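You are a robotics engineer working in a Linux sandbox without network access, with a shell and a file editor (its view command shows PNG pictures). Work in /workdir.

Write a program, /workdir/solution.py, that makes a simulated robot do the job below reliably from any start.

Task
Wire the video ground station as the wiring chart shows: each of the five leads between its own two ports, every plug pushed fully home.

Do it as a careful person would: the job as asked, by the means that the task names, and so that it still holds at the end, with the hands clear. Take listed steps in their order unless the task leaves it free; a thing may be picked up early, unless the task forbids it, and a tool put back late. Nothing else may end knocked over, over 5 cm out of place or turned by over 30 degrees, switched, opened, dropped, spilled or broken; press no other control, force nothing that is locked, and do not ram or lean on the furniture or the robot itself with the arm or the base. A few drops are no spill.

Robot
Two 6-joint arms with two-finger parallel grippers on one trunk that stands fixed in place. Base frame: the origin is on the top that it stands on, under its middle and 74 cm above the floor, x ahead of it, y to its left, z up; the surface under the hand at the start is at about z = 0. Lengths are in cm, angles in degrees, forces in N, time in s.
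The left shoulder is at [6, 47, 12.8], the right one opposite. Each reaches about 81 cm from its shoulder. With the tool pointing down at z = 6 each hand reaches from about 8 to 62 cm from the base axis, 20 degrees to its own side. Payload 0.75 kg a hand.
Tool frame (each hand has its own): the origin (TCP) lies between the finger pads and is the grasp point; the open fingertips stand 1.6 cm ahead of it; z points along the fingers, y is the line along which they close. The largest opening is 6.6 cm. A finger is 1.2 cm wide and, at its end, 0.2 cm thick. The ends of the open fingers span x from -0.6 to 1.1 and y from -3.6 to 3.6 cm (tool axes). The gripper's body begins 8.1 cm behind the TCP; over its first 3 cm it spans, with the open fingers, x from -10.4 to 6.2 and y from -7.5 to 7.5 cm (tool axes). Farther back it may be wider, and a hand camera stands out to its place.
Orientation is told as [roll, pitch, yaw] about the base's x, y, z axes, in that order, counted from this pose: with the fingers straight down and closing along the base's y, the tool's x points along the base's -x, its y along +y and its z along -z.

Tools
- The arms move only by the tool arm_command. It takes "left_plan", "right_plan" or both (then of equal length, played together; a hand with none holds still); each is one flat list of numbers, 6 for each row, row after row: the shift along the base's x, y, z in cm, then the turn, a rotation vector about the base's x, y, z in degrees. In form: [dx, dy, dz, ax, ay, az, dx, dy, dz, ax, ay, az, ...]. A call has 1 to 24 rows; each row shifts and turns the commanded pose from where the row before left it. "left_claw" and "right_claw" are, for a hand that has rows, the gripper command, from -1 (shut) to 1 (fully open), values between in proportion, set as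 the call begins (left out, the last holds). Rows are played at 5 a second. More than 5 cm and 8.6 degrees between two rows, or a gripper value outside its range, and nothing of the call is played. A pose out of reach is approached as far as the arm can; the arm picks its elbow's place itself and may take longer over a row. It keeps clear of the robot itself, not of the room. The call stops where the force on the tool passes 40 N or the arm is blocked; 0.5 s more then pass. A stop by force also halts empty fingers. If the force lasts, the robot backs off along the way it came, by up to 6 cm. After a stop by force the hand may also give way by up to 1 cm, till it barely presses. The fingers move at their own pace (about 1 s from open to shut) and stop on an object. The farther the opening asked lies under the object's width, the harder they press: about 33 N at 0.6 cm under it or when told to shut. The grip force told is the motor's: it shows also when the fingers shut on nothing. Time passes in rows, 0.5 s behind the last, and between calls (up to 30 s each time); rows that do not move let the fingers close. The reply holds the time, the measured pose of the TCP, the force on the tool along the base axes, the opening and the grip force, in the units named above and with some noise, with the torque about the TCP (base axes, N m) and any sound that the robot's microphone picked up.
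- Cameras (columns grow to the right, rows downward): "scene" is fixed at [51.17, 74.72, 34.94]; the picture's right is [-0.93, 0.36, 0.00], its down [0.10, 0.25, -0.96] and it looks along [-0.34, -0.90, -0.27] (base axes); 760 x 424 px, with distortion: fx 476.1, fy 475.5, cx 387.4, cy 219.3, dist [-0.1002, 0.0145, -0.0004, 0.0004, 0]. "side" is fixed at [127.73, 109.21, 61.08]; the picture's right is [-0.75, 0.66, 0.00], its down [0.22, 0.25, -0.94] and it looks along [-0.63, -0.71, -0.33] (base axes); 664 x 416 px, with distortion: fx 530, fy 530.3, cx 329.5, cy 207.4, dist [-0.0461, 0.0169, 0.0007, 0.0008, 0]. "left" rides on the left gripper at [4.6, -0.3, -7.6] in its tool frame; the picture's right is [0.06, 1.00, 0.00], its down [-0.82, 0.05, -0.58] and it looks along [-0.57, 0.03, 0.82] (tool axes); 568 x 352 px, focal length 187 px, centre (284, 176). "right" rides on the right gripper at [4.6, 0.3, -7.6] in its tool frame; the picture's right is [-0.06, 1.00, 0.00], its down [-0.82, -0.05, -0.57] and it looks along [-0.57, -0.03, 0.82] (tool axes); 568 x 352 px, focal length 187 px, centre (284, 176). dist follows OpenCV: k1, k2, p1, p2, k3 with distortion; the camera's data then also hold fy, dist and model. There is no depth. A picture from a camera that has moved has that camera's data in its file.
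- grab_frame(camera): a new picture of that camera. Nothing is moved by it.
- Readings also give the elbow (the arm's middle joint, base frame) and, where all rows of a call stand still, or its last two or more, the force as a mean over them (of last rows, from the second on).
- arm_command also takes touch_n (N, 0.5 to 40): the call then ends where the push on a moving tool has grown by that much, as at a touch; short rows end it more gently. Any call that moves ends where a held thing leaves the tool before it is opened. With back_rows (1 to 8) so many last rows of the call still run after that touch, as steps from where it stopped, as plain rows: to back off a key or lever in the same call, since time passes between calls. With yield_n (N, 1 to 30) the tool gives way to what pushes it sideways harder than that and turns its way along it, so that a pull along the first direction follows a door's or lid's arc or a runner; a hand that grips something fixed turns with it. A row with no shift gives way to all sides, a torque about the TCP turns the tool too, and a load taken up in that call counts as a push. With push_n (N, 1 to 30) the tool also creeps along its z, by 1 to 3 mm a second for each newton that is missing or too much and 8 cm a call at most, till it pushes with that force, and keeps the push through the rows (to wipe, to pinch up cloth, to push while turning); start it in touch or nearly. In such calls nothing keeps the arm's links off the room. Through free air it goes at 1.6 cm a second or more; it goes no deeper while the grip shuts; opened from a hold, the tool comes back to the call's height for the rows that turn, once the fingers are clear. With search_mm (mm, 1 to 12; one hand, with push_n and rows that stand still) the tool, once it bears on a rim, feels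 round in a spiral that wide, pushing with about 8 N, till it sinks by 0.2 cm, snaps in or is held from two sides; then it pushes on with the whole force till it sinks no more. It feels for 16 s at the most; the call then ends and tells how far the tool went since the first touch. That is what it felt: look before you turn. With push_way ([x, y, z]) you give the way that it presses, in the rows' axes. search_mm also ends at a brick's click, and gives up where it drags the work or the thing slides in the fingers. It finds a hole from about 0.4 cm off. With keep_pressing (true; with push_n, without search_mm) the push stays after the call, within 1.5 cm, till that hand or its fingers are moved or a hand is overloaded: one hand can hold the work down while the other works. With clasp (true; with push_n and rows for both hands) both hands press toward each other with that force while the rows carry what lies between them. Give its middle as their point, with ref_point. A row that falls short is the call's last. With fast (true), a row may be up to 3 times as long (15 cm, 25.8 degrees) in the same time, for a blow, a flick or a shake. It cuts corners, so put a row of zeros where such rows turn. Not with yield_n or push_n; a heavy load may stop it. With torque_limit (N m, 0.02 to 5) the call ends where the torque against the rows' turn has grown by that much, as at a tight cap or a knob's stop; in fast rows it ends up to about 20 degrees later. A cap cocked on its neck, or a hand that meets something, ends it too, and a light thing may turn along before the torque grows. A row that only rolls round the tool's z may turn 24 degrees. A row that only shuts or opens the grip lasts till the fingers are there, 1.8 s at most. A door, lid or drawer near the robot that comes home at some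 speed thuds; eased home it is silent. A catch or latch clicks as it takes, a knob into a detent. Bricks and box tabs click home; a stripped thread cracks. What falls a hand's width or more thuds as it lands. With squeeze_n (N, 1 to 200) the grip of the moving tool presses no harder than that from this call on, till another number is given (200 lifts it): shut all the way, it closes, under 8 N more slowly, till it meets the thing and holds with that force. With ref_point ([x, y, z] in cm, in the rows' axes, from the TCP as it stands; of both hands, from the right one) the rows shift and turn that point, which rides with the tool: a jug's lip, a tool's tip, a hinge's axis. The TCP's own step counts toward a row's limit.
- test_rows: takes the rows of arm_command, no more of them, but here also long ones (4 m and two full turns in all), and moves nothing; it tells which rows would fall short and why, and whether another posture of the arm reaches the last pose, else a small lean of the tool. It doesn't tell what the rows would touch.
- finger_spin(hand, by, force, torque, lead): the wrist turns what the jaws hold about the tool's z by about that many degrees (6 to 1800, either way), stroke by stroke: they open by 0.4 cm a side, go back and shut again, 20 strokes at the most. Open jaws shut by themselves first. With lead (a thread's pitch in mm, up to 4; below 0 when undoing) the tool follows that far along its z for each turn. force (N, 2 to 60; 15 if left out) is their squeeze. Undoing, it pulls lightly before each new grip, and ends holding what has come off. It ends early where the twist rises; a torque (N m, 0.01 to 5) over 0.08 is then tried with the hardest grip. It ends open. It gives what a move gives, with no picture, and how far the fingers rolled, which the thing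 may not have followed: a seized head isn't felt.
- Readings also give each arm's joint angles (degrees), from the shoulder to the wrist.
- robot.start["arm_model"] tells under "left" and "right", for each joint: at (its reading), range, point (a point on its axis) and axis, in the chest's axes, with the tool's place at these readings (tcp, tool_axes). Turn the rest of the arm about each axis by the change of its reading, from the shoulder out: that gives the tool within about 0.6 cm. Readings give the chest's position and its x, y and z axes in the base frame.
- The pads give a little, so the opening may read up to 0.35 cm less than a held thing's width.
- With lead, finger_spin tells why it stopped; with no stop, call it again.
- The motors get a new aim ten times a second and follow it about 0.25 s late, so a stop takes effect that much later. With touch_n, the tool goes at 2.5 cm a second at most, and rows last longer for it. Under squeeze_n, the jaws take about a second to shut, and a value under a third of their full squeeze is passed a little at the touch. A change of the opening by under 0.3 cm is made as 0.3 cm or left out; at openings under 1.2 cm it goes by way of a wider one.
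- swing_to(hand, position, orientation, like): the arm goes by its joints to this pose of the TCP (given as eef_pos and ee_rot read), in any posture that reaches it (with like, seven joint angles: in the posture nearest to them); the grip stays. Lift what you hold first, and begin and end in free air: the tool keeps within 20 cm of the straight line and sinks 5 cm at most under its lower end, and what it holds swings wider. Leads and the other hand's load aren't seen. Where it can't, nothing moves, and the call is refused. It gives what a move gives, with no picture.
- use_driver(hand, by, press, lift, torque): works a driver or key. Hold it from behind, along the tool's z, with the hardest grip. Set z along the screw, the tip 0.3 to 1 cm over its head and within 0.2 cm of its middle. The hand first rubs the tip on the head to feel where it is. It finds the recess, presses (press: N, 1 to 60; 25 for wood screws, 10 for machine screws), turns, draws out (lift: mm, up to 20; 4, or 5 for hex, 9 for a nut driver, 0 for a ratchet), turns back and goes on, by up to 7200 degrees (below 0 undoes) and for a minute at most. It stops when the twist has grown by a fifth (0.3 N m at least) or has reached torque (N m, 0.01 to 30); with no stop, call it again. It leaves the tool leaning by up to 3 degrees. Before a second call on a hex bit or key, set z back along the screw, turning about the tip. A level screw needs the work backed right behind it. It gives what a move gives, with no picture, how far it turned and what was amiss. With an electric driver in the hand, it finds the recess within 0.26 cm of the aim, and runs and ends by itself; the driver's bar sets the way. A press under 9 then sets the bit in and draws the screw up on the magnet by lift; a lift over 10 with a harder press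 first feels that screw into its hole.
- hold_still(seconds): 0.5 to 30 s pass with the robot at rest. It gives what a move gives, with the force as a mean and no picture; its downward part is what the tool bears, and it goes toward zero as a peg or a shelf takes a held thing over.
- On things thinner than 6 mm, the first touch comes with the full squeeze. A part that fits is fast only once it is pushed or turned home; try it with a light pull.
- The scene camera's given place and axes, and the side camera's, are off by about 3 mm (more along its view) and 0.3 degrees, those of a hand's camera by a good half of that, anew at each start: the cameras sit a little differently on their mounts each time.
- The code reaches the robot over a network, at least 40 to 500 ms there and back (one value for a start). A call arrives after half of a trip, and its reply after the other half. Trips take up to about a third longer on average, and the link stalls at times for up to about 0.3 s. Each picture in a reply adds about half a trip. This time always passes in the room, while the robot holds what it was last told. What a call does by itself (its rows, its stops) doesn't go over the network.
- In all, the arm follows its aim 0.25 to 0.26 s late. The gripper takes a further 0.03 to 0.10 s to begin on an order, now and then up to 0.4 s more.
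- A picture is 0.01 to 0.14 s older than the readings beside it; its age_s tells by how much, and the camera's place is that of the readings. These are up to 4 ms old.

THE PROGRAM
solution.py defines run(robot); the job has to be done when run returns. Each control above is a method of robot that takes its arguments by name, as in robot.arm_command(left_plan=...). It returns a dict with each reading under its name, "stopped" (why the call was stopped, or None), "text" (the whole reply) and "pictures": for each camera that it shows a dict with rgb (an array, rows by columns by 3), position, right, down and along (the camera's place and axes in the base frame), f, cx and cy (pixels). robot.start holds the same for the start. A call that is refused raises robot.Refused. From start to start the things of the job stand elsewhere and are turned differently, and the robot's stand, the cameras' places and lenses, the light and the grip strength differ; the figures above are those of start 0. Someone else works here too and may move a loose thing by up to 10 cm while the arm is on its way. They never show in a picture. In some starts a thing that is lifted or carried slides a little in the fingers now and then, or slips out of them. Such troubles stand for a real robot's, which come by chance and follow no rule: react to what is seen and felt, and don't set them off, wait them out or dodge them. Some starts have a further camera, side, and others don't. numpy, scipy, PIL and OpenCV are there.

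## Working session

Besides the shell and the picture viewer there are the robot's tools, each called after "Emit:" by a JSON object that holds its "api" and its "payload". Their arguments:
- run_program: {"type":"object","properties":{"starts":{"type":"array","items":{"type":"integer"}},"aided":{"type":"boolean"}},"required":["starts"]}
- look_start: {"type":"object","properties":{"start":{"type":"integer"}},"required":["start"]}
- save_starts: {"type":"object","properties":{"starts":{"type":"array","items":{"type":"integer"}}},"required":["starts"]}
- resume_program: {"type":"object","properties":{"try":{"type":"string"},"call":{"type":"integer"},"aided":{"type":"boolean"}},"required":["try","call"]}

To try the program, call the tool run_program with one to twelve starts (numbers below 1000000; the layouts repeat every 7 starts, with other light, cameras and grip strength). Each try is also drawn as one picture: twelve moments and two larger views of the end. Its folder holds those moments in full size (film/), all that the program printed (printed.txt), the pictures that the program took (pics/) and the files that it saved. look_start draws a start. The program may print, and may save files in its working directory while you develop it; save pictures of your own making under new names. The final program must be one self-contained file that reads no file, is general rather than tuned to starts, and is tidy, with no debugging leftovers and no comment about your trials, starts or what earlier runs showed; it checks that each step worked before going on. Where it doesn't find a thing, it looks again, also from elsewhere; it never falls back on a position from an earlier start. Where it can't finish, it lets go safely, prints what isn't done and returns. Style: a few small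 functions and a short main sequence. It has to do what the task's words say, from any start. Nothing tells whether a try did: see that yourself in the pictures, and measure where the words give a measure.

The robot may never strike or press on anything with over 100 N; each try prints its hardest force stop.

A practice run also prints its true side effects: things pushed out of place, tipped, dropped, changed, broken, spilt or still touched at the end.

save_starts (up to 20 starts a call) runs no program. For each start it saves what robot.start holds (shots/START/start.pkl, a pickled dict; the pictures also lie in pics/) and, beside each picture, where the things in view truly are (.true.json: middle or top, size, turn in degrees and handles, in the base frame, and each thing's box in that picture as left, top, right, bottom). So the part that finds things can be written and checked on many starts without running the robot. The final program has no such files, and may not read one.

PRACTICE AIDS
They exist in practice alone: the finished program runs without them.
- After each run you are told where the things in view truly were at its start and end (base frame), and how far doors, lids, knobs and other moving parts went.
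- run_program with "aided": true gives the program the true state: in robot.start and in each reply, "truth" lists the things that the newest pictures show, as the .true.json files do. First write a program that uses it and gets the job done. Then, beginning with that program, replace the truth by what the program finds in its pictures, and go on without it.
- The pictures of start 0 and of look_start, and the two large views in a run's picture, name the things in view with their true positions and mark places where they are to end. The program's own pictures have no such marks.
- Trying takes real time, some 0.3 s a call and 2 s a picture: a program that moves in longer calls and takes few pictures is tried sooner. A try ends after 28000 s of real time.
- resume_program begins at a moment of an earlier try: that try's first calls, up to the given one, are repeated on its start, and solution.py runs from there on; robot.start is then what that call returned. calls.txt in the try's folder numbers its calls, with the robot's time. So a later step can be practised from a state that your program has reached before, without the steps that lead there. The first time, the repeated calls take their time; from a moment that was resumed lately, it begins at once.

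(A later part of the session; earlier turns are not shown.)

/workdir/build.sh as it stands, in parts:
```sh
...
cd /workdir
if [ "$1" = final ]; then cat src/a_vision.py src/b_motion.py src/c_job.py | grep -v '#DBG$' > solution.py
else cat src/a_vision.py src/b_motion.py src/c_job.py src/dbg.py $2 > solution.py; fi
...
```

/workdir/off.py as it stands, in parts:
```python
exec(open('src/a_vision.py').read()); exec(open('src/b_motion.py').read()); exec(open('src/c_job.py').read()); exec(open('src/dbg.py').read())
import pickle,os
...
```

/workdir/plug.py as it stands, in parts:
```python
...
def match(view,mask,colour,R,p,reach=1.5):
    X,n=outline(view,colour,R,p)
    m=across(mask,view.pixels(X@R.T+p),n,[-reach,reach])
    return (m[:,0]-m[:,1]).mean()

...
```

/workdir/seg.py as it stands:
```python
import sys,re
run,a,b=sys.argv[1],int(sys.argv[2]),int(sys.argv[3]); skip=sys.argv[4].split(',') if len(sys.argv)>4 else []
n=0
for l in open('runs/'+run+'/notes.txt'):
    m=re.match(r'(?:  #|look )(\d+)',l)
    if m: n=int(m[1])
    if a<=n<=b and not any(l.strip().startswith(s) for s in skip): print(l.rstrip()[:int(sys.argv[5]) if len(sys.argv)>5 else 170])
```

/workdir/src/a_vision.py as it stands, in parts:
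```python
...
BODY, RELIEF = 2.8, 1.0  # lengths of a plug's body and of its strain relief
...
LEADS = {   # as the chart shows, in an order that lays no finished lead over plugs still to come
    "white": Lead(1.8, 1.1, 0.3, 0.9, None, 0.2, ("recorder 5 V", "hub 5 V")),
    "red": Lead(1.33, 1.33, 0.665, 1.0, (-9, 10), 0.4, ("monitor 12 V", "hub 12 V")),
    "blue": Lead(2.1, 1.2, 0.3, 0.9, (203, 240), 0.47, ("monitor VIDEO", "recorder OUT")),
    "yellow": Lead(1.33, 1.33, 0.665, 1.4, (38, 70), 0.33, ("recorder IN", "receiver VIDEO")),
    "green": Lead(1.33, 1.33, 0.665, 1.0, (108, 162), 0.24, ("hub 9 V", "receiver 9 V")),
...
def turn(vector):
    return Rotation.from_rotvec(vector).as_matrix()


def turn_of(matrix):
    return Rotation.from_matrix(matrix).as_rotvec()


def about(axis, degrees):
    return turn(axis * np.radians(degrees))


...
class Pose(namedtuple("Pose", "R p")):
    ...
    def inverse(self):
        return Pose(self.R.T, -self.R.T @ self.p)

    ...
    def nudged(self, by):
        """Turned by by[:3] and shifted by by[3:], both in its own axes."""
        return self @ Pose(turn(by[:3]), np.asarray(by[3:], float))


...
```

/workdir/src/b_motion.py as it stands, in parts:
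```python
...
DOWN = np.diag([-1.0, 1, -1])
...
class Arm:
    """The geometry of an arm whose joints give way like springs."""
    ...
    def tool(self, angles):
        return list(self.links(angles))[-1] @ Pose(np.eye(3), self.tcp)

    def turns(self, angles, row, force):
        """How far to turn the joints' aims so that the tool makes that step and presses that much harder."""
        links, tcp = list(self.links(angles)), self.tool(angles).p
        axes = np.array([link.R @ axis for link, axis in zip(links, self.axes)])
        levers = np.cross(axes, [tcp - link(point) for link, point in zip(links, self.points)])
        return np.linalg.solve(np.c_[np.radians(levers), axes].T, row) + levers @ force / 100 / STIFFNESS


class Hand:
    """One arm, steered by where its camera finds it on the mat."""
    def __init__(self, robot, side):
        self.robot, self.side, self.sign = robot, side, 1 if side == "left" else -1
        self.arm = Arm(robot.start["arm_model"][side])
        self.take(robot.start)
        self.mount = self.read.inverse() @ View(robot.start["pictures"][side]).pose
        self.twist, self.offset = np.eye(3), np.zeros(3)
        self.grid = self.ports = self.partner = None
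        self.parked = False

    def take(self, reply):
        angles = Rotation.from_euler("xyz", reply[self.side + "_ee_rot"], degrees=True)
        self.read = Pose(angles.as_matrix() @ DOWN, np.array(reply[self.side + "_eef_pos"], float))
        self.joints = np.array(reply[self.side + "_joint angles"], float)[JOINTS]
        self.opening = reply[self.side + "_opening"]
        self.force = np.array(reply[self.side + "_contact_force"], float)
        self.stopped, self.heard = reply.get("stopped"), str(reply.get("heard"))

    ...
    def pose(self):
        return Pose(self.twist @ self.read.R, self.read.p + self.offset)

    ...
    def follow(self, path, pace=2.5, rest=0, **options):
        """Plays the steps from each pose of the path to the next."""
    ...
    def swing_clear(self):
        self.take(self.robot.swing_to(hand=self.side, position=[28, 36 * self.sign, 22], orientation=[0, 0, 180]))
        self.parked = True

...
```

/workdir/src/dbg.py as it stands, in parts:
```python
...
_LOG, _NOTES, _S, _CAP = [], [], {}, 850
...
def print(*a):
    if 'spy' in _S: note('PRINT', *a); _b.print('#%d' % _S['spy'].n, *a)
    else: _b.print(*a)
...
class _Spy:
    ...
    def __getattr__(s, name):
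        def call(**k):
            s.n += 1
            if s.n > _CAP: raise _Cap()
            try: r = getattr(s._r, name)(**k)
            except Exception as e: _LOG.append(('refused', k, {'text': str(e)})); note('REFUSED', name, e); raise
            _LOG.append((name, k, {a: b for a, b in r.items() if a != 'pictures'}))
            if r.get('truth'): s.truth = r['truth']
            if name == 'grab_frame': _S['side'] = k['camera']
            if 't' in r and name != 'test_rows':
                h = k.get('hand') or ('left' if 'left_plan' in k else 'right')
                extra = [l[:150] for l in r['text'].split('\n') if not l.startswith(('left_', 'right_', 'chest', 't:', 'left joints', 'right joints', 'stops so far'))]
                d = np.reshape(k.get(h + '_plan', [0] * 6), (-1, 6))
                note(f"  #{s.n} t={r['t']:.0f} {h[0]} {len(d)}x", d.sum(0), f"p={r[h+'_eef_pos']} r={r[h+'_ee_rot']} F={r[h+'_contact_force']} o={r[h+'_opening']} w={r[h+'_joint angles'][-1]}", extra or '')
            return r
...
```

```bash
cd /workdir && grep -h -o "stopped in row [0-9]* ([a-z]* hand): [a-z ]*" runs/010_start*/notes.txt | sed 's/(.* hand)//' | sort | uniq -c; python seg.py 010_start7 428 480 'cand,look,test,miss' 200 | cut -c1-170
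```

```text
      2 stopped in row 1 : the arm was blocked
      1 stopped in row 13 : the arm was blocked
      1 stopped in row 14 : the arm was blocked
     20 stopped in row 2 : the arm was blocked
     76 stopped in row 3 : the arm was blocked
      6 stopped in row 3 : the arm was blocked 
      2 stopped in row 7 : the arm was blocked
  #428 t=569 r 9x [ 0.06  0.02  0.1  -0.41 -0.14 -0.08] p=[16.25, -2.55, 6.58] r=[-7.9, -36.0, 177.4] F=[4.3, 7.0, -2.0] o=1.12 w=-126.3
lean [-0.44  0.    0.03] [ 0.02  0.13 -0.29] [ 4.3  7.  -2. ] [0. 0. 0.]
  #429 t=570 r 2x [-0.25 -0.   -0.   -0.   -0.   -0.  ] p=[16.07, -2.56, 6.55] r=[-7.8, -36.0, 177.4] F=[4.4, 8.0, -2.3] o=1.12 w=-126.2
lean [-0.26  0.02  0.  ] [ 0.1   0.14 -0.24] [ 4.4  8.  -2.3] [0. 0. 0.]
  #430 t=571 r 2x [-0.25 -0.   -0.    0.    0.   -0.  ] p=[15.78, -2.51, 6.48] r=[-7.8, -36.0, 177.4] F=[4.2, 7.6, -2.4] o=1.12 w=-126.1
lean [ 0.03 -0.03 -0.07] [ 0.1   0.14 -0.24] [ 4.2  7.6 -2.4] [0. 0. 0.]
  #431 t=572 r 2x [-0.25  0.01  0.03  0.04  0.01 -0.  ] p=[15.61, -2.53, 6.57] r=[-7.9, -35.9, 177.4] F=[4.6, 7.3, -1.8] o=1.12 w=-126.0
lean [ 0.2  -0.02  0.02] [ 0.01  0.23 -0.28] [ 4.6  7.3 -1.8] [0.   0.   0.26]
  #432 t=573 r 2x [-0.25 -0.   -0.   -0.    0.   -0.  ] p=[15.56, -2.56, 6.55] r=[-7.9, -35.8, 177.1] F=[5.2, 8.0, -3.2] o=1.12 w=-125.8
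lean [ 0.24 -0.   -0.01] [-0.03  0.36 -0.57] [ 5.2  8.  -3.2] [0.   0.   0.26]
  #433 t=574 r 2x [-0.69  0.07  0.01 -0.1   0.29  0.73] p=[15.44, -2.55, 6.58] r=[-7.8, -35.8, 177.0] F=[6.0, 7.3, -4.8] o=1.12 w=-125.6
lean [ 0.36 -0.02  0.02] [ 0.04  0.37 -0.62] [ 6.   7.3 -4.8] [2.   0.   0.26]
  #434 t=576 r 2x [-0.12 -0.   -0.   -0.   -0.   -0.  ] p=[15.44, -2.55, 6.59] r=[-7.9, -35.8, 177.0] F=[7.1, 9.4, -3.1] o=1.12 w=-125.6
lean [ 0.36 -0.02  0.03] [-0.04  0.37 -0.67] [ 7.1  9.4 -3.1] [2.   0.   0.26]
  #435 t=577 r 2x [-0.64  0.06  0.01 -0.11  0.28  0.73] p=[15.34, -2.57, 6.57] r=[-7.5, -35.7, 176.4] F=[3.6, 2.5, -7.6] o=1.12 w=-125.0
lean [ 0.46 -0.02  0.  ] [ 0.23  0.52 -1.06] [ 3.6  2.5 -7.6] [4.   0.   0.26]
  #436 t=578 r 2x [-0.73  0.04  0.01 -0.11  0.28  0.73] p=[15.33, -2.56, 6.58] r=[-7.5, -35.7, 176.4] F=[7.7, 5.5, -8.1] o=1.12 w=-125.0
lean [ 0.47 -0.03  0.01] [ 0.23  0.52 -1.06] [ 7.7  5.5 -8.1] [6.   0.   0.26]
  #437 t=579 r 2x [-0.65  0.04  0.02 -0.11  0.28  0.73] p=[14.87, -2.5, 6.58] r=[-7.5, -35.7, 177.1] F=[11.2, 8.4, -5.7] o=1.12 w=-125.1
lean [ 0.93 -0.05  0.02] [ 0.31  0.46 -0.36] [11.2  8.4 -5.7] [8.   0.   0.26]
  #438 t=580 r 2x [-0.46 -0.03 -0.   -0.02 -0.   -0.  ] p=[14.84, -2.53, 6.59] r=[-7.6, -35.5, 176.6] F=[12.7, 10.9, -2.5] o=1.12 w=-124.8
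lean [ 0.95 -0.05  0.01] [ 0.15  0.7  -0.89] [12.7 10.9 -2.5] [8.   0.06 0.26]
  #439 t=581 r 2x [-0.66  0.01  0.01 -0.13  0.28  0.73] p=[14.79, -2.52, 6.58] r=[-7.6, -35.7, 176.5] F=[15.2, 11.7, -3.9] o=1.12 w=-124.8
lean [ 1.01 -0.07  0.01] [ 0.16  0.51 -1.01] [15.2 11.7 -3.9] [10.    0.15  0.26]
  #440 t=583 r 2x [-0.68 -0.01  0.01 -0.16  0.28  0.74] p=[14.76, -2.53, 6.59] r=[-7.6, -35.7, 176.4] F=[15.1, 11.1, -6.4] o=1.15 w=-124.7
lean [ 1.04 -0.06  0.02] [ 0.14  0.52 -1.11] [15.1 11.1 -6.4] [12.    0.4   0.26]
  #441 t=584 r 2x [-0.66 -0.02  0.01 -0.16  0.28  0.74] p=[14.7, -2.53, 6.61] r=[-7.5, -35.7, 176.3] F=[18.5, 11.8, -7.3] o=1.15 w=-124.6
lean [ 1.1  -0.06  0.04] [ 0.22  0.53 -1.16] [18.5 11.8 -7.3] [14.    0.61  0.26]
  #442 t=585 r 2x [-0.68 -0.03  0.01 -0.17  0.28  0.74] p=[14.68, -2.54, 6.62] r=[-7.4, -35.7, 176.1] F=[20.3, 12.5, -8.2] o=1.15 w=-124.4
lean [ 1.12 -0.06  0.05] [ 0.29  0.55 -1.3 ] [20.3 12.5 -8.2] [16.    0.83  0.23]
  #443 t=586 r 2x [-0.64 -0.04 -0.   -0.18  0.27  0.74] p=[14.67, -2.54, 6.63] r=[-7.4, -35.6, 176.1] F=[22.3, 15.3, -7.4] o=1.15 w=-124.4
lean [ 1.13 -0.06  0.06] [ 0.28  0.65 -1.3 ] [22.3 15.3 -7.4] [18.    1.02  0.12]
  #444 t=587 r 3x [-3.14 -0.22  0.08 -0.74  1.34  3.65] p=[14.7, -2.62, 6.61] r=[-7.4, -35.7, 176.1] F=[-0.9, -2.5, -2.5] o=1.15 w=-124.5 ['stopped in row 3 (right hand):
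leaned [1.1  0.02 0.04] [-0.9 -2.5 -2.5] 28.00 False stopped in row 3 (right hand): the arm was blocked; the commanded pose is now the measured one
find_tip [0.55 0.55 0.54 0.55 0.55] [-0.   -0.02 -0.  ] [ 0.01 -0.23 -0.46] [14.49 -3.82  3.68] hd 178.9 pitch 0.5 TRUE d=[-0.05  0.    0.08] yaw 178.0 pitch 1
depth [1.05 0.02 0.06]
  #446 t=589 r 2x [0. 0. 0. 0. 0. 0.] p=[14.7, -2.6, 6.61] r=[-7.4, -35.7, 176.1] F=[-0.6, -1.4, -0.5] o=2.44 w=-124.5
  #447 t=591 r 5x [0.5 0.  4.  0.  0.  0. ] p=[14.96, -2.56, 9.65] r=[-6.0, -36.3, 175.5] F=[-0.3, 1.3, -4.3] o=2.44 w=-120.9
  #448 t=592 r 2x [ 0.53  0.1   0.16 -0.3  -4.88  0.32] p=[15.6, -2.63, 9.83] r=[-5.6, -31.6, 175.4] F=[1.1, 2.1, -3.2] o=2.44 w=-118.8
at_port recorder IN 0.87 [-0.41 -0.01  0.02] [14.55 -3.74  3.61] hd 180.7 pitch -0.8 TRUE d=[ 0.01 -0.02  0.01] yaw 180.0 pitch -1
JOB yellow recorder IN [14.55 -3.74  3.61] hd 180.7 pitch -0.8 TRUE d=[ 0.01 -0.02  0.01] yaw 180.0 pitch -1
HOLD right Hold(swerve=0, tilt=30) True
  #451 t=594 r 2x [0. 0. 0. 0. 0. 0.] p=[15.6, -2.59, 9.89] r=[-5.7, -31.5, 175.5] F=[1.1, 2.2, -3.3] o=2.44 w=-118.8
  #452 t=596 r 4x [-1.2  -0.08  0.15 -0.2   5.59  1.54] p=[14.4, -2.51, 11.08] r=[-6.8, -36.1, 177.6] F=[-3.2, -5.6, -0.8] o=2.44 w=-120.7
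refit 0.88 [14.62 -3.73  3.69] hd 180.5 pitch -2.0 TRUE d=[ 0.08 -0.02  0.09] yaw 180.0 pitch -1
  #454 t=598 r 3x [ 0.17 -0.07 -2.61 -0.69  0.95  0.18] p=[14.62, -2.44, 8.75] r=[-6.5, -37.0, 177.8] F=[1.0, 1.0, 2.2] o=2.44 w=-123.2
refit 0.76 [14.62 -3.74  3.66] hd 180.6 pitch -1.6 TRUE d=[ 0.09 -0.02  0.06] yaw 180.0 pitch -1
  #456 t=600 r 4x [ 0.04 -0.07 -1.53 -0.37 -0.28 -0.41] p=[14.63, -2.49, 7.43] r=[-6.6, -36.6, 177.5] F=[0.0, 0.2, 2.3] o=2.44 w=-124.4
  #457 t=601 r 1x [ 0.02 -0.01 -0.13  0.    0.    0.  ] p=[14.64, -2.54, 7.21] r=[-6.4, -36.7, 177.4] F=[0.0, -0.8, 2.3] o=2.44 w=-124.4
  #458 t=602 r 1x [ 0.01  0.01 -0.13  0.    0.    0.  ] p=[14.63, -2.5, 7.09] r=[-6.4, -36.6, 177.5] F=[-0.2, 0.3, 2.4] o=2.44 w=-124.6
  #459 t=603 r 1x [ 0.02 -0.01 -0.13  0.    0.    0.  ] p=[14.66, -2.5, 6.96] r=[-6.4, -36.6, 177.5] F=[0.3, -0.4, 1.8] o=2.44 w=-124.7
  #460 t=604 r 1x [ 0.   -0.01 -0.13  0.    0.    0.  ] p=[14.65, -2.57, 6.8] r=[-6.4, -36.6, 177.4] F=[0.1, 0.5, 2.5] o=2.44 w=-124.9
  #461 t=604 r 1x [ 0.    0.   -0.13  0.    0.    0.  ] p=[14.66, -2.57, 6.76] r=[-6.4, -36.6, 177.5] F=[0.1, 0.2, 2.8] o=2.44 w=-124.9
  #462 t=606 r 1x [ 0.    0.   -0.13  0.    0.    0.  ] p=[14.66, -2.54, 6.6] r=[-6.4, -36.6, 177.6] F=[1.3, 1.5, 3.0] o=2.44 w=-125.1
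  #463 t=606 r 1x [ 0.    0.   -0.13  0.    0.    0.  ] p=[14.68, -2.53, 6.45] r=[-6.5, -36.6, 177.6] F=[0.2, 0.4, 2.6] o=2.44 w=-125.3
  #464 t=607 r 1x [ 0.    0.   -0.13  0.    0.    0.  ] p=[14.64, -2.6, 6.26] r=[-6.4, -36.6, 177.6] F=[0.1, 1.0, 2.9] o=2.44 w=-125.5
bottom [-0.02 -0.09 -0.46  0.33 -0.14  0.3 ]
  #465 t=609 r 2x [0. 0. 0. 0. 0. 0.] p=[14.67, -2.53, 6.23] r=[-6.1, -37.0, 176.6] F=[-1.7, -0.9, 1.9] o=1.15 w=-124.9
refit 0.49 [14.64 -3.8   3.63] hd 179.0 pitch -2.2 TRUE d=[ 0.01 -0.08  0.03] yaw 179.0 pitch 0
held [14.64 -3.8   3.63] hd 179.0 pitch -2.2 TRUE d=[ 0.01 -0.08  0.03] yaw 179.0 pitch 0
find_tip [0.49 0.49 0.5  0.48 0.5 ] [ 0.02  0.01 -0.03] [0.   0.7  0.12] [14.64 -3.81  3.63] hd 179.0 pitch -2.2 TRUE d=[ 0.01 -0.08  0.03] yaw 179.0 pitch 0
find_tip [0.5  0.5  0.5  0.49 0.51] [-0.01  0.01 -0.02] [-0.    0.89  0.09] [14.64 -3.8   3.63] hd 179.0 pitch -2.2 TRUE d=[ 0.01 -0.08  0.03] yaw 179.0 pitch 0
lean [0.9  0.01 0.14] [ 0.01 -2.25 -1.  ] [-1.7 -0.9  1.9] [0. 0. 0.]
  #469 t=612 r 2x [-0.24 -0.04 -0.12 -0.14 -0.03  0.02] p=[14.67, -2.51, 6.23] r=[-6.1, -37.0, 176.6] F=[1.7, 4.4, 4.2] o=1.15 w=-124.9
lean [ 0.9  -0.01  0.14] [ 0.01 -2.25 -1.  ] [1.7 4.4 4.2] [ 0.    0.   -1.01]
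  #470 t=613 r 2x [-0.24 -0.04 -0.12 -0.14 -0.03  0.02] p=[14.7, -2.45, 6.15] r=[-6.3, -37.0, 176.3] F=[5.3, 5.3, 8.0] o=1.12 w=-124.9
lean [ 0.86 -0.1   0.06] [-0.21 -2.23 -1.39] [5.3 5.3 8. ] [ 0.    0.   -2.01]
  #471 t=614 r 2x [-0.23 -0.06 -0.05 -0.13  0.01  0.03] p=[14.7, -2.45, 6.15] r=[-6.4, -36.9, 176.2] F=[5.6, 8.0, 8.2] o=1.12 w=-124.9
lean [ 0.86 -0.11  0.05] [-0.32 -2.12 -1.53] [5.6 8.  8.2] [ 0.    0.57 -2.21]
  #472 t=615 r 2x [-0.61 -0.01 -0.03 -0.24  0.3   0.76] p=[14.7, -2.46, 6.14] r=[-6.6, -36.9, 176.2] F=[3.5, 4.5, 3.8] o=1.12 w=-124.9
lean [ 0.86 -0.1   0.05] [-0.49 -2.13 -1.63] [3.5 4.5 3.8] [ 2.    1.22 -2.36]
  #473 t=616 r 2x [-0.61 -0.02 -0.01 -0.23  0.3   0.75] p=[14.69, -2.45, 6.14] r=[-6.5, -36.9, 176.1] F=[8.7, 8.1, 5.1] o=1.12 w=-124.9
lean [ 0.87 -0.11  0.04] [-0.42 -2.12 -1.68] [8.7 8.1 5.1] [ 4.    1.85 -2.41]
  #474 t=618 r 2x [-0.61 -0.04 -0.02 -0.25  0.3   0.76] p=[14.68, -2.46, 6.14] r=[-6.2, -36.9, 175.7] F=[9.1, 7.4, 4.1] o=1.12 w=-124.5
lean [ 0.88 -0.11  0.04] [-0.21 -2.08 -1.93] [9.1 7.4 4.1] [ 6.    2.59 -2.46]
  #475 t=619 r 2x [-0.61 -0.04 -0.01 -0.25  0.3   0.76] p=[14.67, -2.46, 6.15] r=[-6.1, -36.9, 175.6] F=[10.2, 10.5, 4.8] o=1.12 w=-124.4
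lean [ 0.89 -0.12  0.05] [-0.14 -2.07 -1.98] [10.2 10.5  4.8] [ 8.    3.33 -2.48]
  #476 t=620 r 2x [-0.61 -0.06 -0.02 -0.27  0.29  0.76] p=[14.66, -2.45, 6.15] r=[-6.1, -36.9, 175.5] F=[14.5, 15.3, 4.2] o=1.12 w=-124.3
lean [ 0.9  -0.13  0.05] [-0.15 -2.06 -2.08] [14.5 15.3  4.2] [10.    4.09 -2.6 ]
  #477 t=621 r 2x [-0.6  -0.08 -0.03 -0.3   0.29  0.77] p=[14.65, -2.46, 6.14] r=[-6.1, -36.9, 175.5] F=[16.4, 14.4, 4.5] o=1.15 w=-124.3
lean [ 0.91 -0.12  0.04] [-0.15 -2.06 -2.08] [16.4 14.4  4.5] [12.    5.   -2.71]
  #478 t=622 r 2x [-0.6  -0.07 -0.01 -0.27  0.29  0.76] p=[14.63, -2.49, 6.15] r=[-5.8, -36.9, 175.2] F=[15.1, 13.1, 0.0] o=1.15 w=-124.1
lean [ 0.93 -0.1   0.05] [ 0.07 -2.04 -2.23] [15.1 13.1  0. ] [14.    5.81 -2.72]
  #479 t=623 r 2x [-0.64 -0.03  0.   -0.17  0.27  0.73] p=[14.62, -2.49, 6.16] r=[-5.8, -36.9, 175.1] F=[18.5, 13.8, 2.6] o=1.15 w=-123.9
lean [ 0.94 -0.1   0.06] [ 0.06 -2.03 -2.32] [18.5 13.8  2.6] [16.    6.   -2.82]
  #480 t=624 r 2x [-0.63 -0.02 -0.   -0.16  0.26  0.73] p=[14.6, -2.48, 6.16] r=[-5.7, -36.9, 175.1] F=[22.1, 18.1, 2.9] o=1.15 w=-123.9
lean [ 0.96 -0.11  0.06] [ 0.15 -2.03 -2.28] [22.1 18.1  2.9] [18.    6.   -3.01]
```

```bash
cd /workdir && cat > leans2.py <<'E'
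import re,sys,numpy as np
np.set_printoptions(precision=2,suppress=True,linewidth=200,floatmode='fixed',sign=' ')
def vecs(l): return [np.array(v.replace(',',' ').split(),float) for v in re.findall(r'\[([-\d\.\s,e]+)\]',l)]
out=[]
for run in sys.argv[1:]:
    L=open('runs/'+run+'/notes.txt').read().split('\n'); job='';cur=[];hand='';n=0;n0=0;ft=''
    for i,l in enumerate(L):
        if l.startswith('JOB'): job=' '.join(l.split()[1:4])
        m=re.match(r'  #(\d+) t=\d+ (\w)',l)
        if m: n=int(m[1]); hand=m[2]
        if l.startswith('lean '):
            if not cur: n0=n
            cur.append(vecs(l))
        if l.startswith('find_tip'): ft=l
        if l.startswith('leaned'):
            if cur[-1][3][0]>0 and cur[-1][0][0]>0.15:
                c=cur[-1]; T=ft[ft.index('TRUE')+5:] if 'TRUE' in ft else ''
                prof=' '.join('%d:%.2f'%(x[3][0],x[0][0]) for k,x in enumerate(cur) if k>2 and x[3][0]>=6 and x[0][0]-cur[k-1][0][0]>0.06)
                out.append(f"{job[:18]:19s}{hand} {run[-2:].strip('t'):2s}#{n0:3d} {l.split(']')[2][:11]:11s} at{c[0]} rot{c[1].round(1)} F{c[2].round(0).astype(int)} cmd{c[3].round(0).astype(int)} {T[T.find('yaw'):]} | {prof}")
            cur=[]
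print('\n'.join(sorted(out,key=lambda s:(s[:20],s[28:34]))))
E
python leans2.py 010_start{7,8,9,10,11,12,13} | grep -E "^(white|yellow)" | cut -c1-200
```

```text
white hub 5        l 11# 77  16.00 True at[ 0.56  0.02  0.01] rot[-0.00  0.00  0.50] F[ 19 -10  -6] cmd[ 14   1   0] yaw 180.0 pitch 0 | 14:0.55
white hub 5        l 9 #189  18.00 True at[ 0.58  0.03  0.13] rot[-0.10  0.10  0.80] F[ 20 -10   1] cmd[16  0 -6] yaw 180.0 pitch 0 | 6:0.30 10:0.45
white hub 5        l 7 # 53  28.00 Fals at[ 0.48 -0.18  0.03] rot[ 0.20  0.40  0.20] F[21  0 -3] cmd[18  6 -1] yaw 180.0 pitch 0 | 
white hub 5        l 7 # 82  28.00 True at[ 0.51 -0.16  0.05] rot[ 0.40  0.30  0.10] F[19  3 -4] cmd[18  6 -2] yaw 180.0 pitch 2 | 10:0.36 14:0.46
white hub 5        l 8 # 55  28.00 True at[ 0.49 -0.09  0.14] rot[ 0.40  0.50  0.90] F[19 -1  1] cmd[18  3 -6] yaw 180.0 pitch -1 | 10:0.38
white hub 5        l 9 #103  28.00 Fals at[ 0.50 -0.00  0.13] rot[ 0.30  0.40  0.40] F[ 23 -10   0] cmd[18  1 -4] yaw 180.0 pitch 0 | 14:0.40 16:0.48
white hub 5        l 9 #129  28.00 Fals at[ 0.45 -0.02  0.10] rot[-0.00  0.60  0.60] F[22 -8 -3] cmd[18  0 -3] yaw 180.0 pitch 1 | 
white hub 5        l 9 #154  28.00 Fals at[ 0.50 -0.04  0.08] rot[-0.00  0.60  0.50] F[20 -4 -8] cmd[ 18   1   0] yaw 181.0 pitch 1 | 18:0.48
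white hub 5        l 10# 56  28.00 True at[ 0.47  0.12  0.07] rot[ 0.00 -0.10  0.40] F[ 22 -13  -6] cmd[18 -2  0] yaw 180.0 pitch 0 | 18:0.44
white hub 5        l 11# 52  28.00 Fals at[ 0.31 -0.02  0.06] rot[ 0.20  0.40  0.30] F[ 18  -6 -10] cmd[ 18   1   0] yaw 180.0 pitch 0 | 
white hub 5        l 12#100  28.00 True at[ 0.47 -0.04  0.02] rot[-0.10  0.00  0.90] F[20 -5 -6] cmd[18  0 -2] yaw 180.0 pitch 0 | 
white hub 5        l 13#149  28.00 True at[ 0.41 -0.10  0.01] rot[ 0.00  0.40  0.10] F[19 -3 -7] cmd[18  2 -1] yaw 181.0 pitch -1 | 12:0.26
white recorder 5   r 12# 51  16.00 True at[ 0.54  0.11  0.03] rot[ 0.10  0.20 -0.60] F[17  3 -3] cmd[14 -3  0] yaw 181.0 pitch 0 | 8:0.38 10:0.46
white recorder 5   r 13#279  18.00 True at[ 0.59 -0.07  0.04] rot[ 0.20  0.10 -0.90] F[22 13 -4] cmd[16 -1  0] yaw 180.0 pitch 0 | 12:0.49
white recorder 5   r 7 #131  28.00 True at[ 0.36 -0.05  0.04] rot[-0.00  0.60 -1.20] F[22 12 -7] cmd[ 18   0   0] yaw 180.0 pitch 0 | 6:0.26
white recorder 5   r 8 #146  28.00 True at[ 0.28 -0.04  0.01] rot[ 0.30  0.20 -1.40] F[20  4 -9] cmd[18 -1  0] yaw 180.0 pitch 0 | 
white recorder 5   r 9 # 53  28.00 True at[ 0.43  0.07  0.04] rot[ 0.20  0.30 -1.00] F[18  3 -9] cmd[18 -1  0] yaw 180.0 pitch 0 | 6:0.23 14:0.33
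white recorder 5   r 10#103  28.00 True at[ 0.46  0.02  0.03] rot[ 0.40  0.40 -0.80] F[20  7 -8] cmd[ 18   0   0] yaw 180.0 pitch 0 | 18:0.41
white recorder 5   r 11#123  28.00 True at[ 0.31  0.03 -0.03] rot[ 0.40  0.20 -1.20] F[21  9 -9] cmd[ 18   0   1] yaw 180.0 pitch 0 | 
white recorder 5   r 13# 54  28.00 Fals at[ 0.39 -0.04  0.12] rot[-0.20  1.90 -1.00] F[20  9 -4] cmd[ 18   0   0] yaw 180.0 pitch 2 | 
white recorder 5   r 13# 76  28.00 Fals at[ 0.92  0.01  0.21] rot[-0.20 12.00 -3.10] F[ 23  10   4] cmd[ 18   5   3] yaw 177.0 pitch 3 | 18:0.93
white recorder 5   r 13#196  28.00 Fals at[ 0.47 -0.12  0.07] rot[ 0.20  0.20 -1.30] F[22 18 -5] cmd[ 18   1   0] yaw 180.0 pitch 0 | 
white recorder 5   r 13#222  28.00 Fals at[ 0.57 -0.05  0.12] rot[ 0.10  0.20 -0.80] F[21 11 -4] cmd[18  0 -1] yaw 181.0 pitch -3 | 
yellow receiver VI l 8 #566  16.00 True at[ 1.03 -0.10  0.04] rot[-0.00 -0.00  0.60] F[19 -6 -4] cmd[ 14   1   0] yaw 180.0 pitch 0 | 
yellow receiver VI l 9 #458  28.00 True at[ 0.82 -0.03  0.15] rot[ 0.20 -0.70  0.80] F[22 -7 -1] cmd[18  0 -6] yaw 179.0 pitch -3 | 8:0.61
yellow receiver VI l 10#376  28.00 Fals at[ 0.99  0.07  0.07] rot[ 0.20  0.30  1.00] F[ 24 -12  -9] cmd[18  1 -2] yaw 181.0 pitch 0 | 6:0.79 8:0.89
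yellow receiver VI l 10#413  28.00 True at[ 0.72 -0.01  0.04] rot[ 0.20  0.50 -1.70] F[25 -2  6] cmd[18  2 -2] yaw 178.0 pitch -2 | 
yellow receiver VI l 11#438  28.00 True at[ 1.37  0.00  0.10] rot[ 0.20  0.10  0.40] F[ 28 -10 -13] cmd[28  1 -2] yaw 180.0 pitch 1 | 6:0.84 28:1.37
yellow receiver VI l 13#786  28.00 True at[ 0.86 -0.05  0.06] rot[ 0.30 -1.70  0.50] F[22 -8 -8] cmd[ 18   0   1] yaw 180.0 pitch -5 | 8:0.64 18:0.83
yellow recorder IN l 8 #506  16.00 True at[ 1.00 -0.00  0.09] rot[ 0.20  0.30  1.00] F[ 18 -16  -1] cmd[14 -1 -2] yaw 179.0 pitch 0 | 6:0.48 6:0.79 8:0.87
yellow recorder IN l 12#495  18.00 Fals at[ 1.01 -0.01 -0.02] rot[ 0.00  0.20  0.50] F[ 19 -11  -9] cmd[ 16   0   1] yaw 180.0 pitch 0 | 8:0.82 10:0.89 14:1.00
yellow recorder IN r 10#330  16.00 True at[ 0.96 -0.02 -0.03] rot[ 0.20  0.40 -0.90] F[18 10 -6] cmd[ 14   0   1] yaw 180.0 pitch 0 | 6:0.76
yellow recorder IN r 12#759  16.00 True at[ 0.87  0.14  0.09] rot[-0.10  0.40  0.00] F[17 -4  0] cmd[14 -6 -4] yaw 181.0 pitch -3 | 6:0.40 8:0.72
yellow recorder IN r 11#491  18.00 True at[ 0.88  0.07  0.04] rot[ 0.00  0.30 -1.10] F[18  6 -4] cmd[16 -1 -3] yaw 180.0 pitch 1 | 6:0.36 6:0.68
yellow recorder IN r 12#531  18.00 Fals at[ 0.70  0.18  0.06] rot[ 0.00 -0.90  0.60] F[ 18 -13   8] cmd[18 -6 -4] yaw 181.0 pitch -1 | 
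yellow recorder IN r 12#639  18.00 Fals at[ 0.81  0.17  0.06] rot[-0.30 -2.80 -1.30] F[19 -9  9] cmd[18 -5 -4] yaw 179.0 pitch -1 | 
yellow recorder IN r 7 #428  28.00 Fals at[ 1.13 -0.06  0.06] rot[ 0.30  0.60 -1.30] F[22 15 -7] cmd[ 18   1   0] yaw 181.0 pitch 0 | 8:0.93 10:1.01 14:1.10
yellow recorder IN r 7 #465  28.00 Fals at[ 0.96 -0.11  0.06] rot[ 0.20 -2.00 -2.30] F[ 22  18   3] cmd[18  6 -3] yaw 179.0 pitch 0 | 
yellow recorder IN r 7 #500  28.00 Fals at[ 0.98 -0.12  0.08] rot[ 0.10 -3.70 -2.10] F[ 21  15   6] cmd[18  6 -6] yaw 179.0 pitch -1 | 
yellow recorder IN r 7 #536  28.00 Fals at[ 0.90 -0.09  0.07] rot[-0.20 -3.80 -1.50] F[ 21  11   6] cmd[18  2 -6] yaw 180.0 pitch -1 | 
yellow recorder IN r 7 #572  28.00 Fals at[ 0.94 -0.10  0.07] rot[ 0.10 -2.90 -1.60] F[ 22  13   6] cmd[18  3 -4] yaw 180.0 pitch -1 | 
yellow recorder IN r 7 #607  28.00 Fals at[ 0.88 -0.10  0.08] rot[ 0.20 -3.10 -1.70] F[ 22  12   6] cmd[18  3 -6] yaw 180.0 pitch -2 | 
yellow recorder IN r 7 #771  28.00 Fals at[ 0.94 -0.12  0.06] rot[ 0.00 -4.10 -2.00] F[ 23  15   6] cmd[18  6 -6] yaw 180.0 pitch -1 | 
yellow recorder IN r 7 #806  28.00 Fals at[ 0.83 -0.11  0.09] rot[ 0.10 -3.40 -2.60] F[ 23  19   6] cmd[18  6 -6] yaw 179.0 pitch -1 | 
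yellow recorder IN r 9 #409  28.00 True at[ 1.13  0.06  0.03] rot[ 0.10  0.10 -1.00] F[18  6 -7] cmd[18 -1 -3] yaw 180.0 pitch 3 | 6:0.80 6:1.02
yellow recorder IN r 12#567  28.00 Fals at[ 0.80  0.14  0.12] rot[ 0.30 -3.30 -0.60] F[19 -6  8] cmd[18 -3 -6] yaw 181.0 pitch -1 | 
yellow recorder IN r 12#604  28.00 Fals at[ 0.77  0.14  0.06] rot[ 0.00 -2.50 -1.40] F[18 -5  6] cmd[18 -2 -5] yaw 180.0 pitch -1 | 
yellow recorder IN r 12#676  28.00 Fals at[ 0.76  0.14  0.08] rot[-0.00 -3.10 -1.80] F[18 -4  8] cmd[18 -2 -6] yaw 180.0 pitch -1 | 
yellow recorder IN r 12#712  28.00 Fals at[ 0.73  0.13  0.06] rot[ 0.00 -3.20 -1.90] F[21 -1  8] cmd[18 -2 -6] yaw 179.0 pitch -2 | 
yellow recorder IN r 13#531  28.00 Fals at[ 0.61 -0.10  0.07] rot[ 0.20  4.00 -3.00] F[21 15 -6] cmd[ 18   5   0] yaw 179.0 pitch 4 | 
yellow recorder IN r 13#560  28.00 Fals at[ 1.06 -0.10  0.05] rot[-0.10 -0.70 -0.90] F[22 17 -8] cmd[ 18   1   0] yaw 179.0 pitch 1 | 6:0.61 6:0.89
yellow recorder IN r 13#598  28.00 Fals at[ 0.92 -0.13  0.05] rot[ 0.10 -1.20 -1.50] F[ 23  13   6] cmd[18  2 -2] yaw 180.0 pitch 0 | 
yellow recorder IN r 13#634  28.00 Fals at[ 0.97 -0.12  0.04] rot[ 0.40 -2.40 -0.50] F[ 21  11   2] cmd[18  3 -2] yaw 181.0 pitch 0 | 
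yellow recorder IN r 13#669  28.00 Fals at[ 0.92 -0.09  0.07] rot[ 0.20 -2.10  0.00] F[ 21  10   6] cmd[18  2 -5] yaw 181.0 pitch 0 | 
yellow recorder IN r 13#705  28.00 Fals at[ 0.99 -0.14  0.06] rot[-0.00 -3.30 -1.30] F[ 24  17   8] cmd[18  5 -6] yaw 180.0 pitch 0 | 
yellow recorder IN r 13#740  28.00 True at[ 0.95 -0.09  0.05] rot[ 0.10 -1.40 -0.40] F[ 24  14   6] cmd[18  2 -3] yaw 181.0 pitch -1 | 
```

```bash
cd /workdir && sed -n '45,62p' runs/010_start11/calls.txt | cut -c1-150; python seg.py 010_start11 46 56 'cand,test' 200 | cut -c1-200;  python seg.py 010_start7 50 54 'cand,test' 200 | cut -c1-200; grep -n "" runs/010_start7/calls.txt | sed -n '48,56p' | cut -c1-120
```

```text
45 65.5 s arm_command
46 66.3 s arm_command
47 67.5 s arm_command
48 67.5 s grab_frame
49 70.5 s arm_command
50 70.6 s grab_frame
51 73.4 s arm_command
52 75.8 s arm_command
53 75.8 s grab_frame
54 77.1 s arm_command
55 78.0 s arm_command
56 79.0 s arm_command
57 80.0 s arm_command
58 80.9 s arm_command
59 81.9 s arm_command
60 82.9 s arm_command
61 83.8 s arm_command
62 84.8 s arm_command
  #46 t=66 l 1x [0.  0.  0.1 0.  0.  0. ] p=[21.22, -0.26, 2.65] r=[1.3, -33.6, -147.2] F=[-0.3, 1.5, 6.1] o=2.89 w=-106.5
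bottom [ 0.12  0.1  -0.02 -0.11 -0.05  0.18]
  #47 t=68 l 2x [0. 0. 0. 0. 0. 0.] p=[21.22, -0.28, 2.65] r=[1.4, -33.7, -147.1] F=[0.5, 1.7, 5.4] o=1.66 w=-106.6
look 48 (766, 1554) tcp [21.22  0.3   1.95] twist [ 2.62 -2.35 -2.54] off [-0.    0.58 -0.7 ]
refit 0.91 [20.7   0.28  0.56] hd 209.5 pitch -1.2 TRUE d=[-0.04 -0.07  0.06] yaw 209.0 pitch -1
held [20.69  0.27  0.55] hd 209.5 pitch -0.5 TRUE d=[-0.05 -0.08  0.05] yaw 209.0 pitch -1
  #49 t=70 l 11x [ -2.97   5.21   3.05   0.11  -0.46 -29.47] p=[18.31, 4.91, 5.88] r=[1.4, -33.5, -176.5] F=[1.6, -0.9, 2.6] o=1.66 w=-125.6
look 50 (1514, 2376) tcp [18.56  5.43  5.27] twist [ 2.76 -2.79 -2.34] off [ 0.25  0.52 -0.61]
find_tip [0.87 0.87 0.87 0.87 0.87] [-0.01  0.    0.02] [-0.17 -0.45  0.1 ] [18.08  5.7   3.88] hd 180.3 pitch -0.8 TRUE d=[-0.06 -0.07 -0.02] yaw 180.0 pitch -1
miss [ 2.79 -0.06  0.31] [1.65 0.78 0.33]
  #51 t=73 l 10x [-2.75  0.07 -0.21 -1.65 -0.78 -0.33] p=[15.5, 5.14, 4.41] r=[1.9, -33.4, -177.1] F=[4.2, -7.8, -2.4] o=1.66 w=-126.2
miss [-0.02  0.18 -1.16] [ 1.26  0.68 -0.02]
  #52 t=76 l 9x [-0.   -0.09  1.14 -1.26 -0.68  0.02] p=[15.43, 5.01, 5.57] r=[3.5, -32.8, -178.2] F=[5.2, -6.8, -2.3] o=1.66 w=-126.1
miss [-0.07  0.03 -0.04] [-0.07  0.09 -0.34]
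look 53 (1156, 2029) tcp [15.7   5.55  4.97] twist [ 2.56 -2.88 -2.44] off [ 0.27  0.54 -0.6 ]
find_tip [0.89 0.89 0.89 0.89 0.89] [0.01 0.01 0.02] [-0.18 -0.81  0.27] [15.25  5.79  3.57] hd 179.6 pitch -0.0 TRUE d=[ 0.01 -0.09 -0.03] yaw 180.0 pitch 0
miss [-0.05  0.06 -0.03] [-0.27  0.01 -0.46]
lean [-0.45 -0.06 -0.03] [ 0.27 -0.01 -0.46] [ 5.2 -6.8 -2.3] [0. 0. 0.]
  #54 t=77 l 2x [-0.26 -0.02  0.01 -0.03 -0.01  0.01] p=[15.19, 5.03, 5.59] r=[3.4, -32.7, -178.2] F=[4.4, -7.1, -2.6] o=1.66 w=-125.9
lean [-0.22 -0.08 -0.02] [ 0.19  0.09 -0.51] [ 4.4 -7.1 -2.6] [0.   0.16 0.  ]
  #55 t=78 l 2x [-0.26 -0.04  0.02 -0.08 -0.01  0.01] p=[14.98, 4.99, 5.64] r=[3.3, -32.6, -178.1] F=[3.4, -8.1, -2.4] o=1.66 w=-125.6
lean [-0.01 -0.04  0.03] [ 0.11  0.19 -0.47] [ 3.4 -8.1 -2.4] [0.   0.58 0.  ]
  #56 t=79 l 2x [-0.25  0.    0.   -0.   -0.    0.  ] p=[14.94, 5.01, 5.64] r=[3.5, -32.5, -178.0] F=[4.4, -8.0, -2.3] o=1.65 w=-125.5
lean [ 0.03 -0.05  0.02] [ 0.29  0.3  -0.27] [ 4.4 -8.  -2.3] [0.   0.59 0.  ]
  #50 t=82 l 12x [-5.64  4.26  3.05 -0.03  0.04 14.72] p=[18.75, 6.51, 4.99] r=[-4.3, -31.7, -177.2] F=[-2.2, 2.7, 0.4] o=1.65 w=-125.3
look 51 (1294, 2100) tcp [18.64  5.44  4.97] twist [-3.88 -1.46 -0.1 ] off [-0.11 -1.07 -0.02]
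find_tip [0.95 0.95 0.95 0.95 0.95] [-0.01 -0.01  0.05] [-0.2  -0.92 -0.11] [18.29  5.3   3.49] hd 179.9 pitch -0.1 TRUE d=[ 0.01  0.01 -0.01] yaw 180.0 pitch 0
miss [ 2.75  0.05 -0.11] [-0.14  0.05 -0.13]
  #52 t=86 l 9x [-2.69 -0.03  0.08  0.14 -0.05  0.13] p=[15.99, 6.55, 4.12] r=[-5.7, -32.2, -176.7] F=[3.6, -7.2, -1.9] o=1.65 w=-123.7
miss [-0.02  0.13 -0.95] [ 1.03  0.6  -0.38]
  #53 t=88 l 9x [ 0.   -0.05  0.92 -1.03 -0.6   0.38] p=[16.01, 6.47, 5.07] r=[-4.6, -31.6, -176.9] F=[4.6, -8.0, -1.7] o=1.65 w=-123.2
miss [ 0.01  0.01 -0.03] [ 0.12 -0.03  0.02]
look 54 (1046, 1901) tcp [15.86  5.39  5.1 ] twist [-3.87 -1.47 -0.07] off [-0.15 -1.08  0.03]
find_tip [0.97 0.97 0.97 0.97 0.97] [-0.03 -0.    0.05] [-0.19 -0.73  0.03] [15.51  5.26  3.62] hd 180.0 pitch 0.0 TRUE d=[ 0.03 -0.03  0.02] yaw 180.0 pitch 0
miss [-0.03  0.01  0.02] [ 0.13 -0.04  0.05]
lean [-0.47 -0.01  0.02] [-0.13  0.04  0.05] [ 4.6 -8.  -1.7] [0. 0. 0.]
48:48 78.7 s arm_command
49:49 79.0 s grab_frame
50:50 82.5 s arm_command
51:51 82.7 s grab_frame
52:52 85.6 s arm_command
53:53 88.2 s arm_command
54:54 88.5 s grab_frame
55:55 89.9 s arm_command
56:56 91.0 s arm_command
```

```bash
cd /workdir && cat > mkbench.py <<'E'
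import sys,re,pickle,numpy as np,subprocess
# mkbench.py body.py run:call[:side] ...   -> solution.py that resumes before a push
cases={}
def vecs(l): return [[float(x) for x in v.replace(',',' ').split()] for v in re.findall(r'\[([-\d\.\s,e]+)\]',l)]
for spec in sys.argv[2:]:
    run,call=spec.split(':'); st=pickle.load(open('shots/%s/start.pkl'%run.split('start')[1],'rb'))
    L=open('runs/'+run+'/notes.txt').read().split('\n')
    i=[k for k,l in enumerate(L) if l.startswith('  #%s '%call)][0]; side={'l':'left','r':'right'}[L[i].split()[2]]
    j=[k for k in range(i,len(L)) if L[k].startswith('lean ')][0]
    look=[l for l in L[:j] if l.startswith('look')][-1]; ft=[l for l in L[:j] if l.startswith('find_tip')][-1]
    pic=st['pictures'][side]
    cases[tuple(vecs(L[i])[1])]=dict(side=side,model=st['arm_model'][side],twist=vecs(look)[1],off=vecs(look)[2],at=vecs(L[j])[0],colour=[l for l in L[:j] if l.startswith('JOB')][-1].split()[1],
        centre=vecs(ft)[3],tcp=vecs(look)[0],cam={k:np.array(pic[k]).tolist() for k in ('position','right','down','along')},pos=list(st[side+'_eef_pos']),rot=list(st[side+'_ee_rot']))
head='''
CASES=%r
def setup(robot):
    key=min(CASES,key=lambda k:min(np.linalg.norm(np.array(k)-robot.start[s+'_eef_pos']) for s in ('left','right'))); c=CASES[key]
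    hand=Hand.__new__(Hand); hand.robot=robot; hand.side=c['side']; hand.sign=1 if c['side']=='left' else -1; hand.arm=Arm(c['model']); hand.parked=False; hand.grid=None
    hand.take(robot.start); _S['hands']={hand.side:hand}
    first=Pose(Rotation.from_euler('xyz',c['rot'],degrees=True).as_matrix()@DOWN,np.array(c['pos']))
    cam=c['cam']; hand.mount=first.inverse()@Pose(turn(turn_of(np.array([cam['right'],cam['down'],cam['along']]).T)),np.array(cam['position']))
    hand.twist=turn(np.radians(c['twist'])); hand.offset=np.array(c['off']); lead=LEADS[c['colour']]
    world=Pose(about(Z,180),hand.pose.p+np.array(c['centre'])-c['tcp']-X*(BODY/2+lead.pin))
    return hand,lead,hand.pose.inverse()@world,world.nudged([0,0,0,*-np.array(c['at'])])
class Bench:
    def __init__(s,robot):
        s.hand,s.lead,s.tip,s.port=setup(robot); s.aim=s.hand.joints.copy(); s.force=np.zeros(3); s.snapped=False
    @property
    def at(s): return (s.port.inverse()@s.hand.pose@s.tip).p
    def go(s,step=(0,0,0),force=(0,0,0),rot=(0,0,0),dq=0,tag='',**k):
        hand=s.hand; s.force+=force
        lever=hand.pose.p-hand.pose(s.tip.p); row=np.r_[s.port.R@step+np.cross(np.radians(rot),lever),rot]
        last,s.aim=s.aim,s.aim+hand.arm.turns(hand.joints,row,s.port.R@force)+dq
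        hand.follow([hand.arm.tool(last),hand.arm.tool(s.aim)],**{'rest':1,**k}); s.snapped|='snap' in hand.heard
        print(tag,'cmd',s.force.round(1),'at',s.at,'rot',np.degrees(turn_of((s.port.inverse()@hand.pose@s.tip).R)).round(1),'F',hand.force,'e',(s.aim-hand.joints).round(1),hand.heard if hand.heard!='None' else '',(hand.stopped or '')[:30])
        return s.snapped or hand.stopped
    def flex(s):
        h=s.hand; keep=h.twist,h.offset; h.look()
        T=[t for t in h.robot.truth or [] if t['name'].endswith('plug') and t['centre'][2]>2.5 and abs(t['centre'][1]-h.read.p[1])<2.5]
        print('   flex off',h.offset-keep[1],'twist',np.degrees(turn_of(h.twist@keep[0].T)),[(t['centre'],t['yaw'],90-t['tilt']) for t in T])
        h.twist,h.offset=keep
    def enter(s):
        for k in range(3):
            a=s.at[1:]; s.go(step=(0.25,0,0),force=(0,*(-10*(a-a.clip(-.04,.04)))))
'''%cases
body=open(sys.argv[1]).read()
src=''.join(open('src/'+f).read() for f in ('a_vision.py','b_motion.py','c_job.py'))
open('solution.py','w').write(src+head+body+open('src/dbg.py').read())
E
cat > src/x2.py <<'E'
def run(robot):
    b=Bench(robot); b.flex(); b.enter(); b.flex()
    for k in range(4):
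        if b.go(force=(4,0,0)): return
        if k%2: b.flex()
    for name,kind,amp in (('y',dict(force=np.array([0,1.,0])),6),('z',dict(force=np.array([0,0,1.])),6),('yaw',dict(rot=np.array([0,0,1.])),2)):
        for m in (0.5,0.5,-1,-0.5,-0.5,1):
            if b.go(tag=name,**{k:v*amp*m for k,v in kind.items()}): b.flex(); return
        b.flex()
E
cp src/b_motion.py old/b_motion_010.py; cp src/c_job.py old/c_job_010.py; python mkbench.py src/x2.py 010_start11:52 010_start7:53 010_start9:103 && python -c "exec(open('solution.py').read())"
```

```text
(no output)
```

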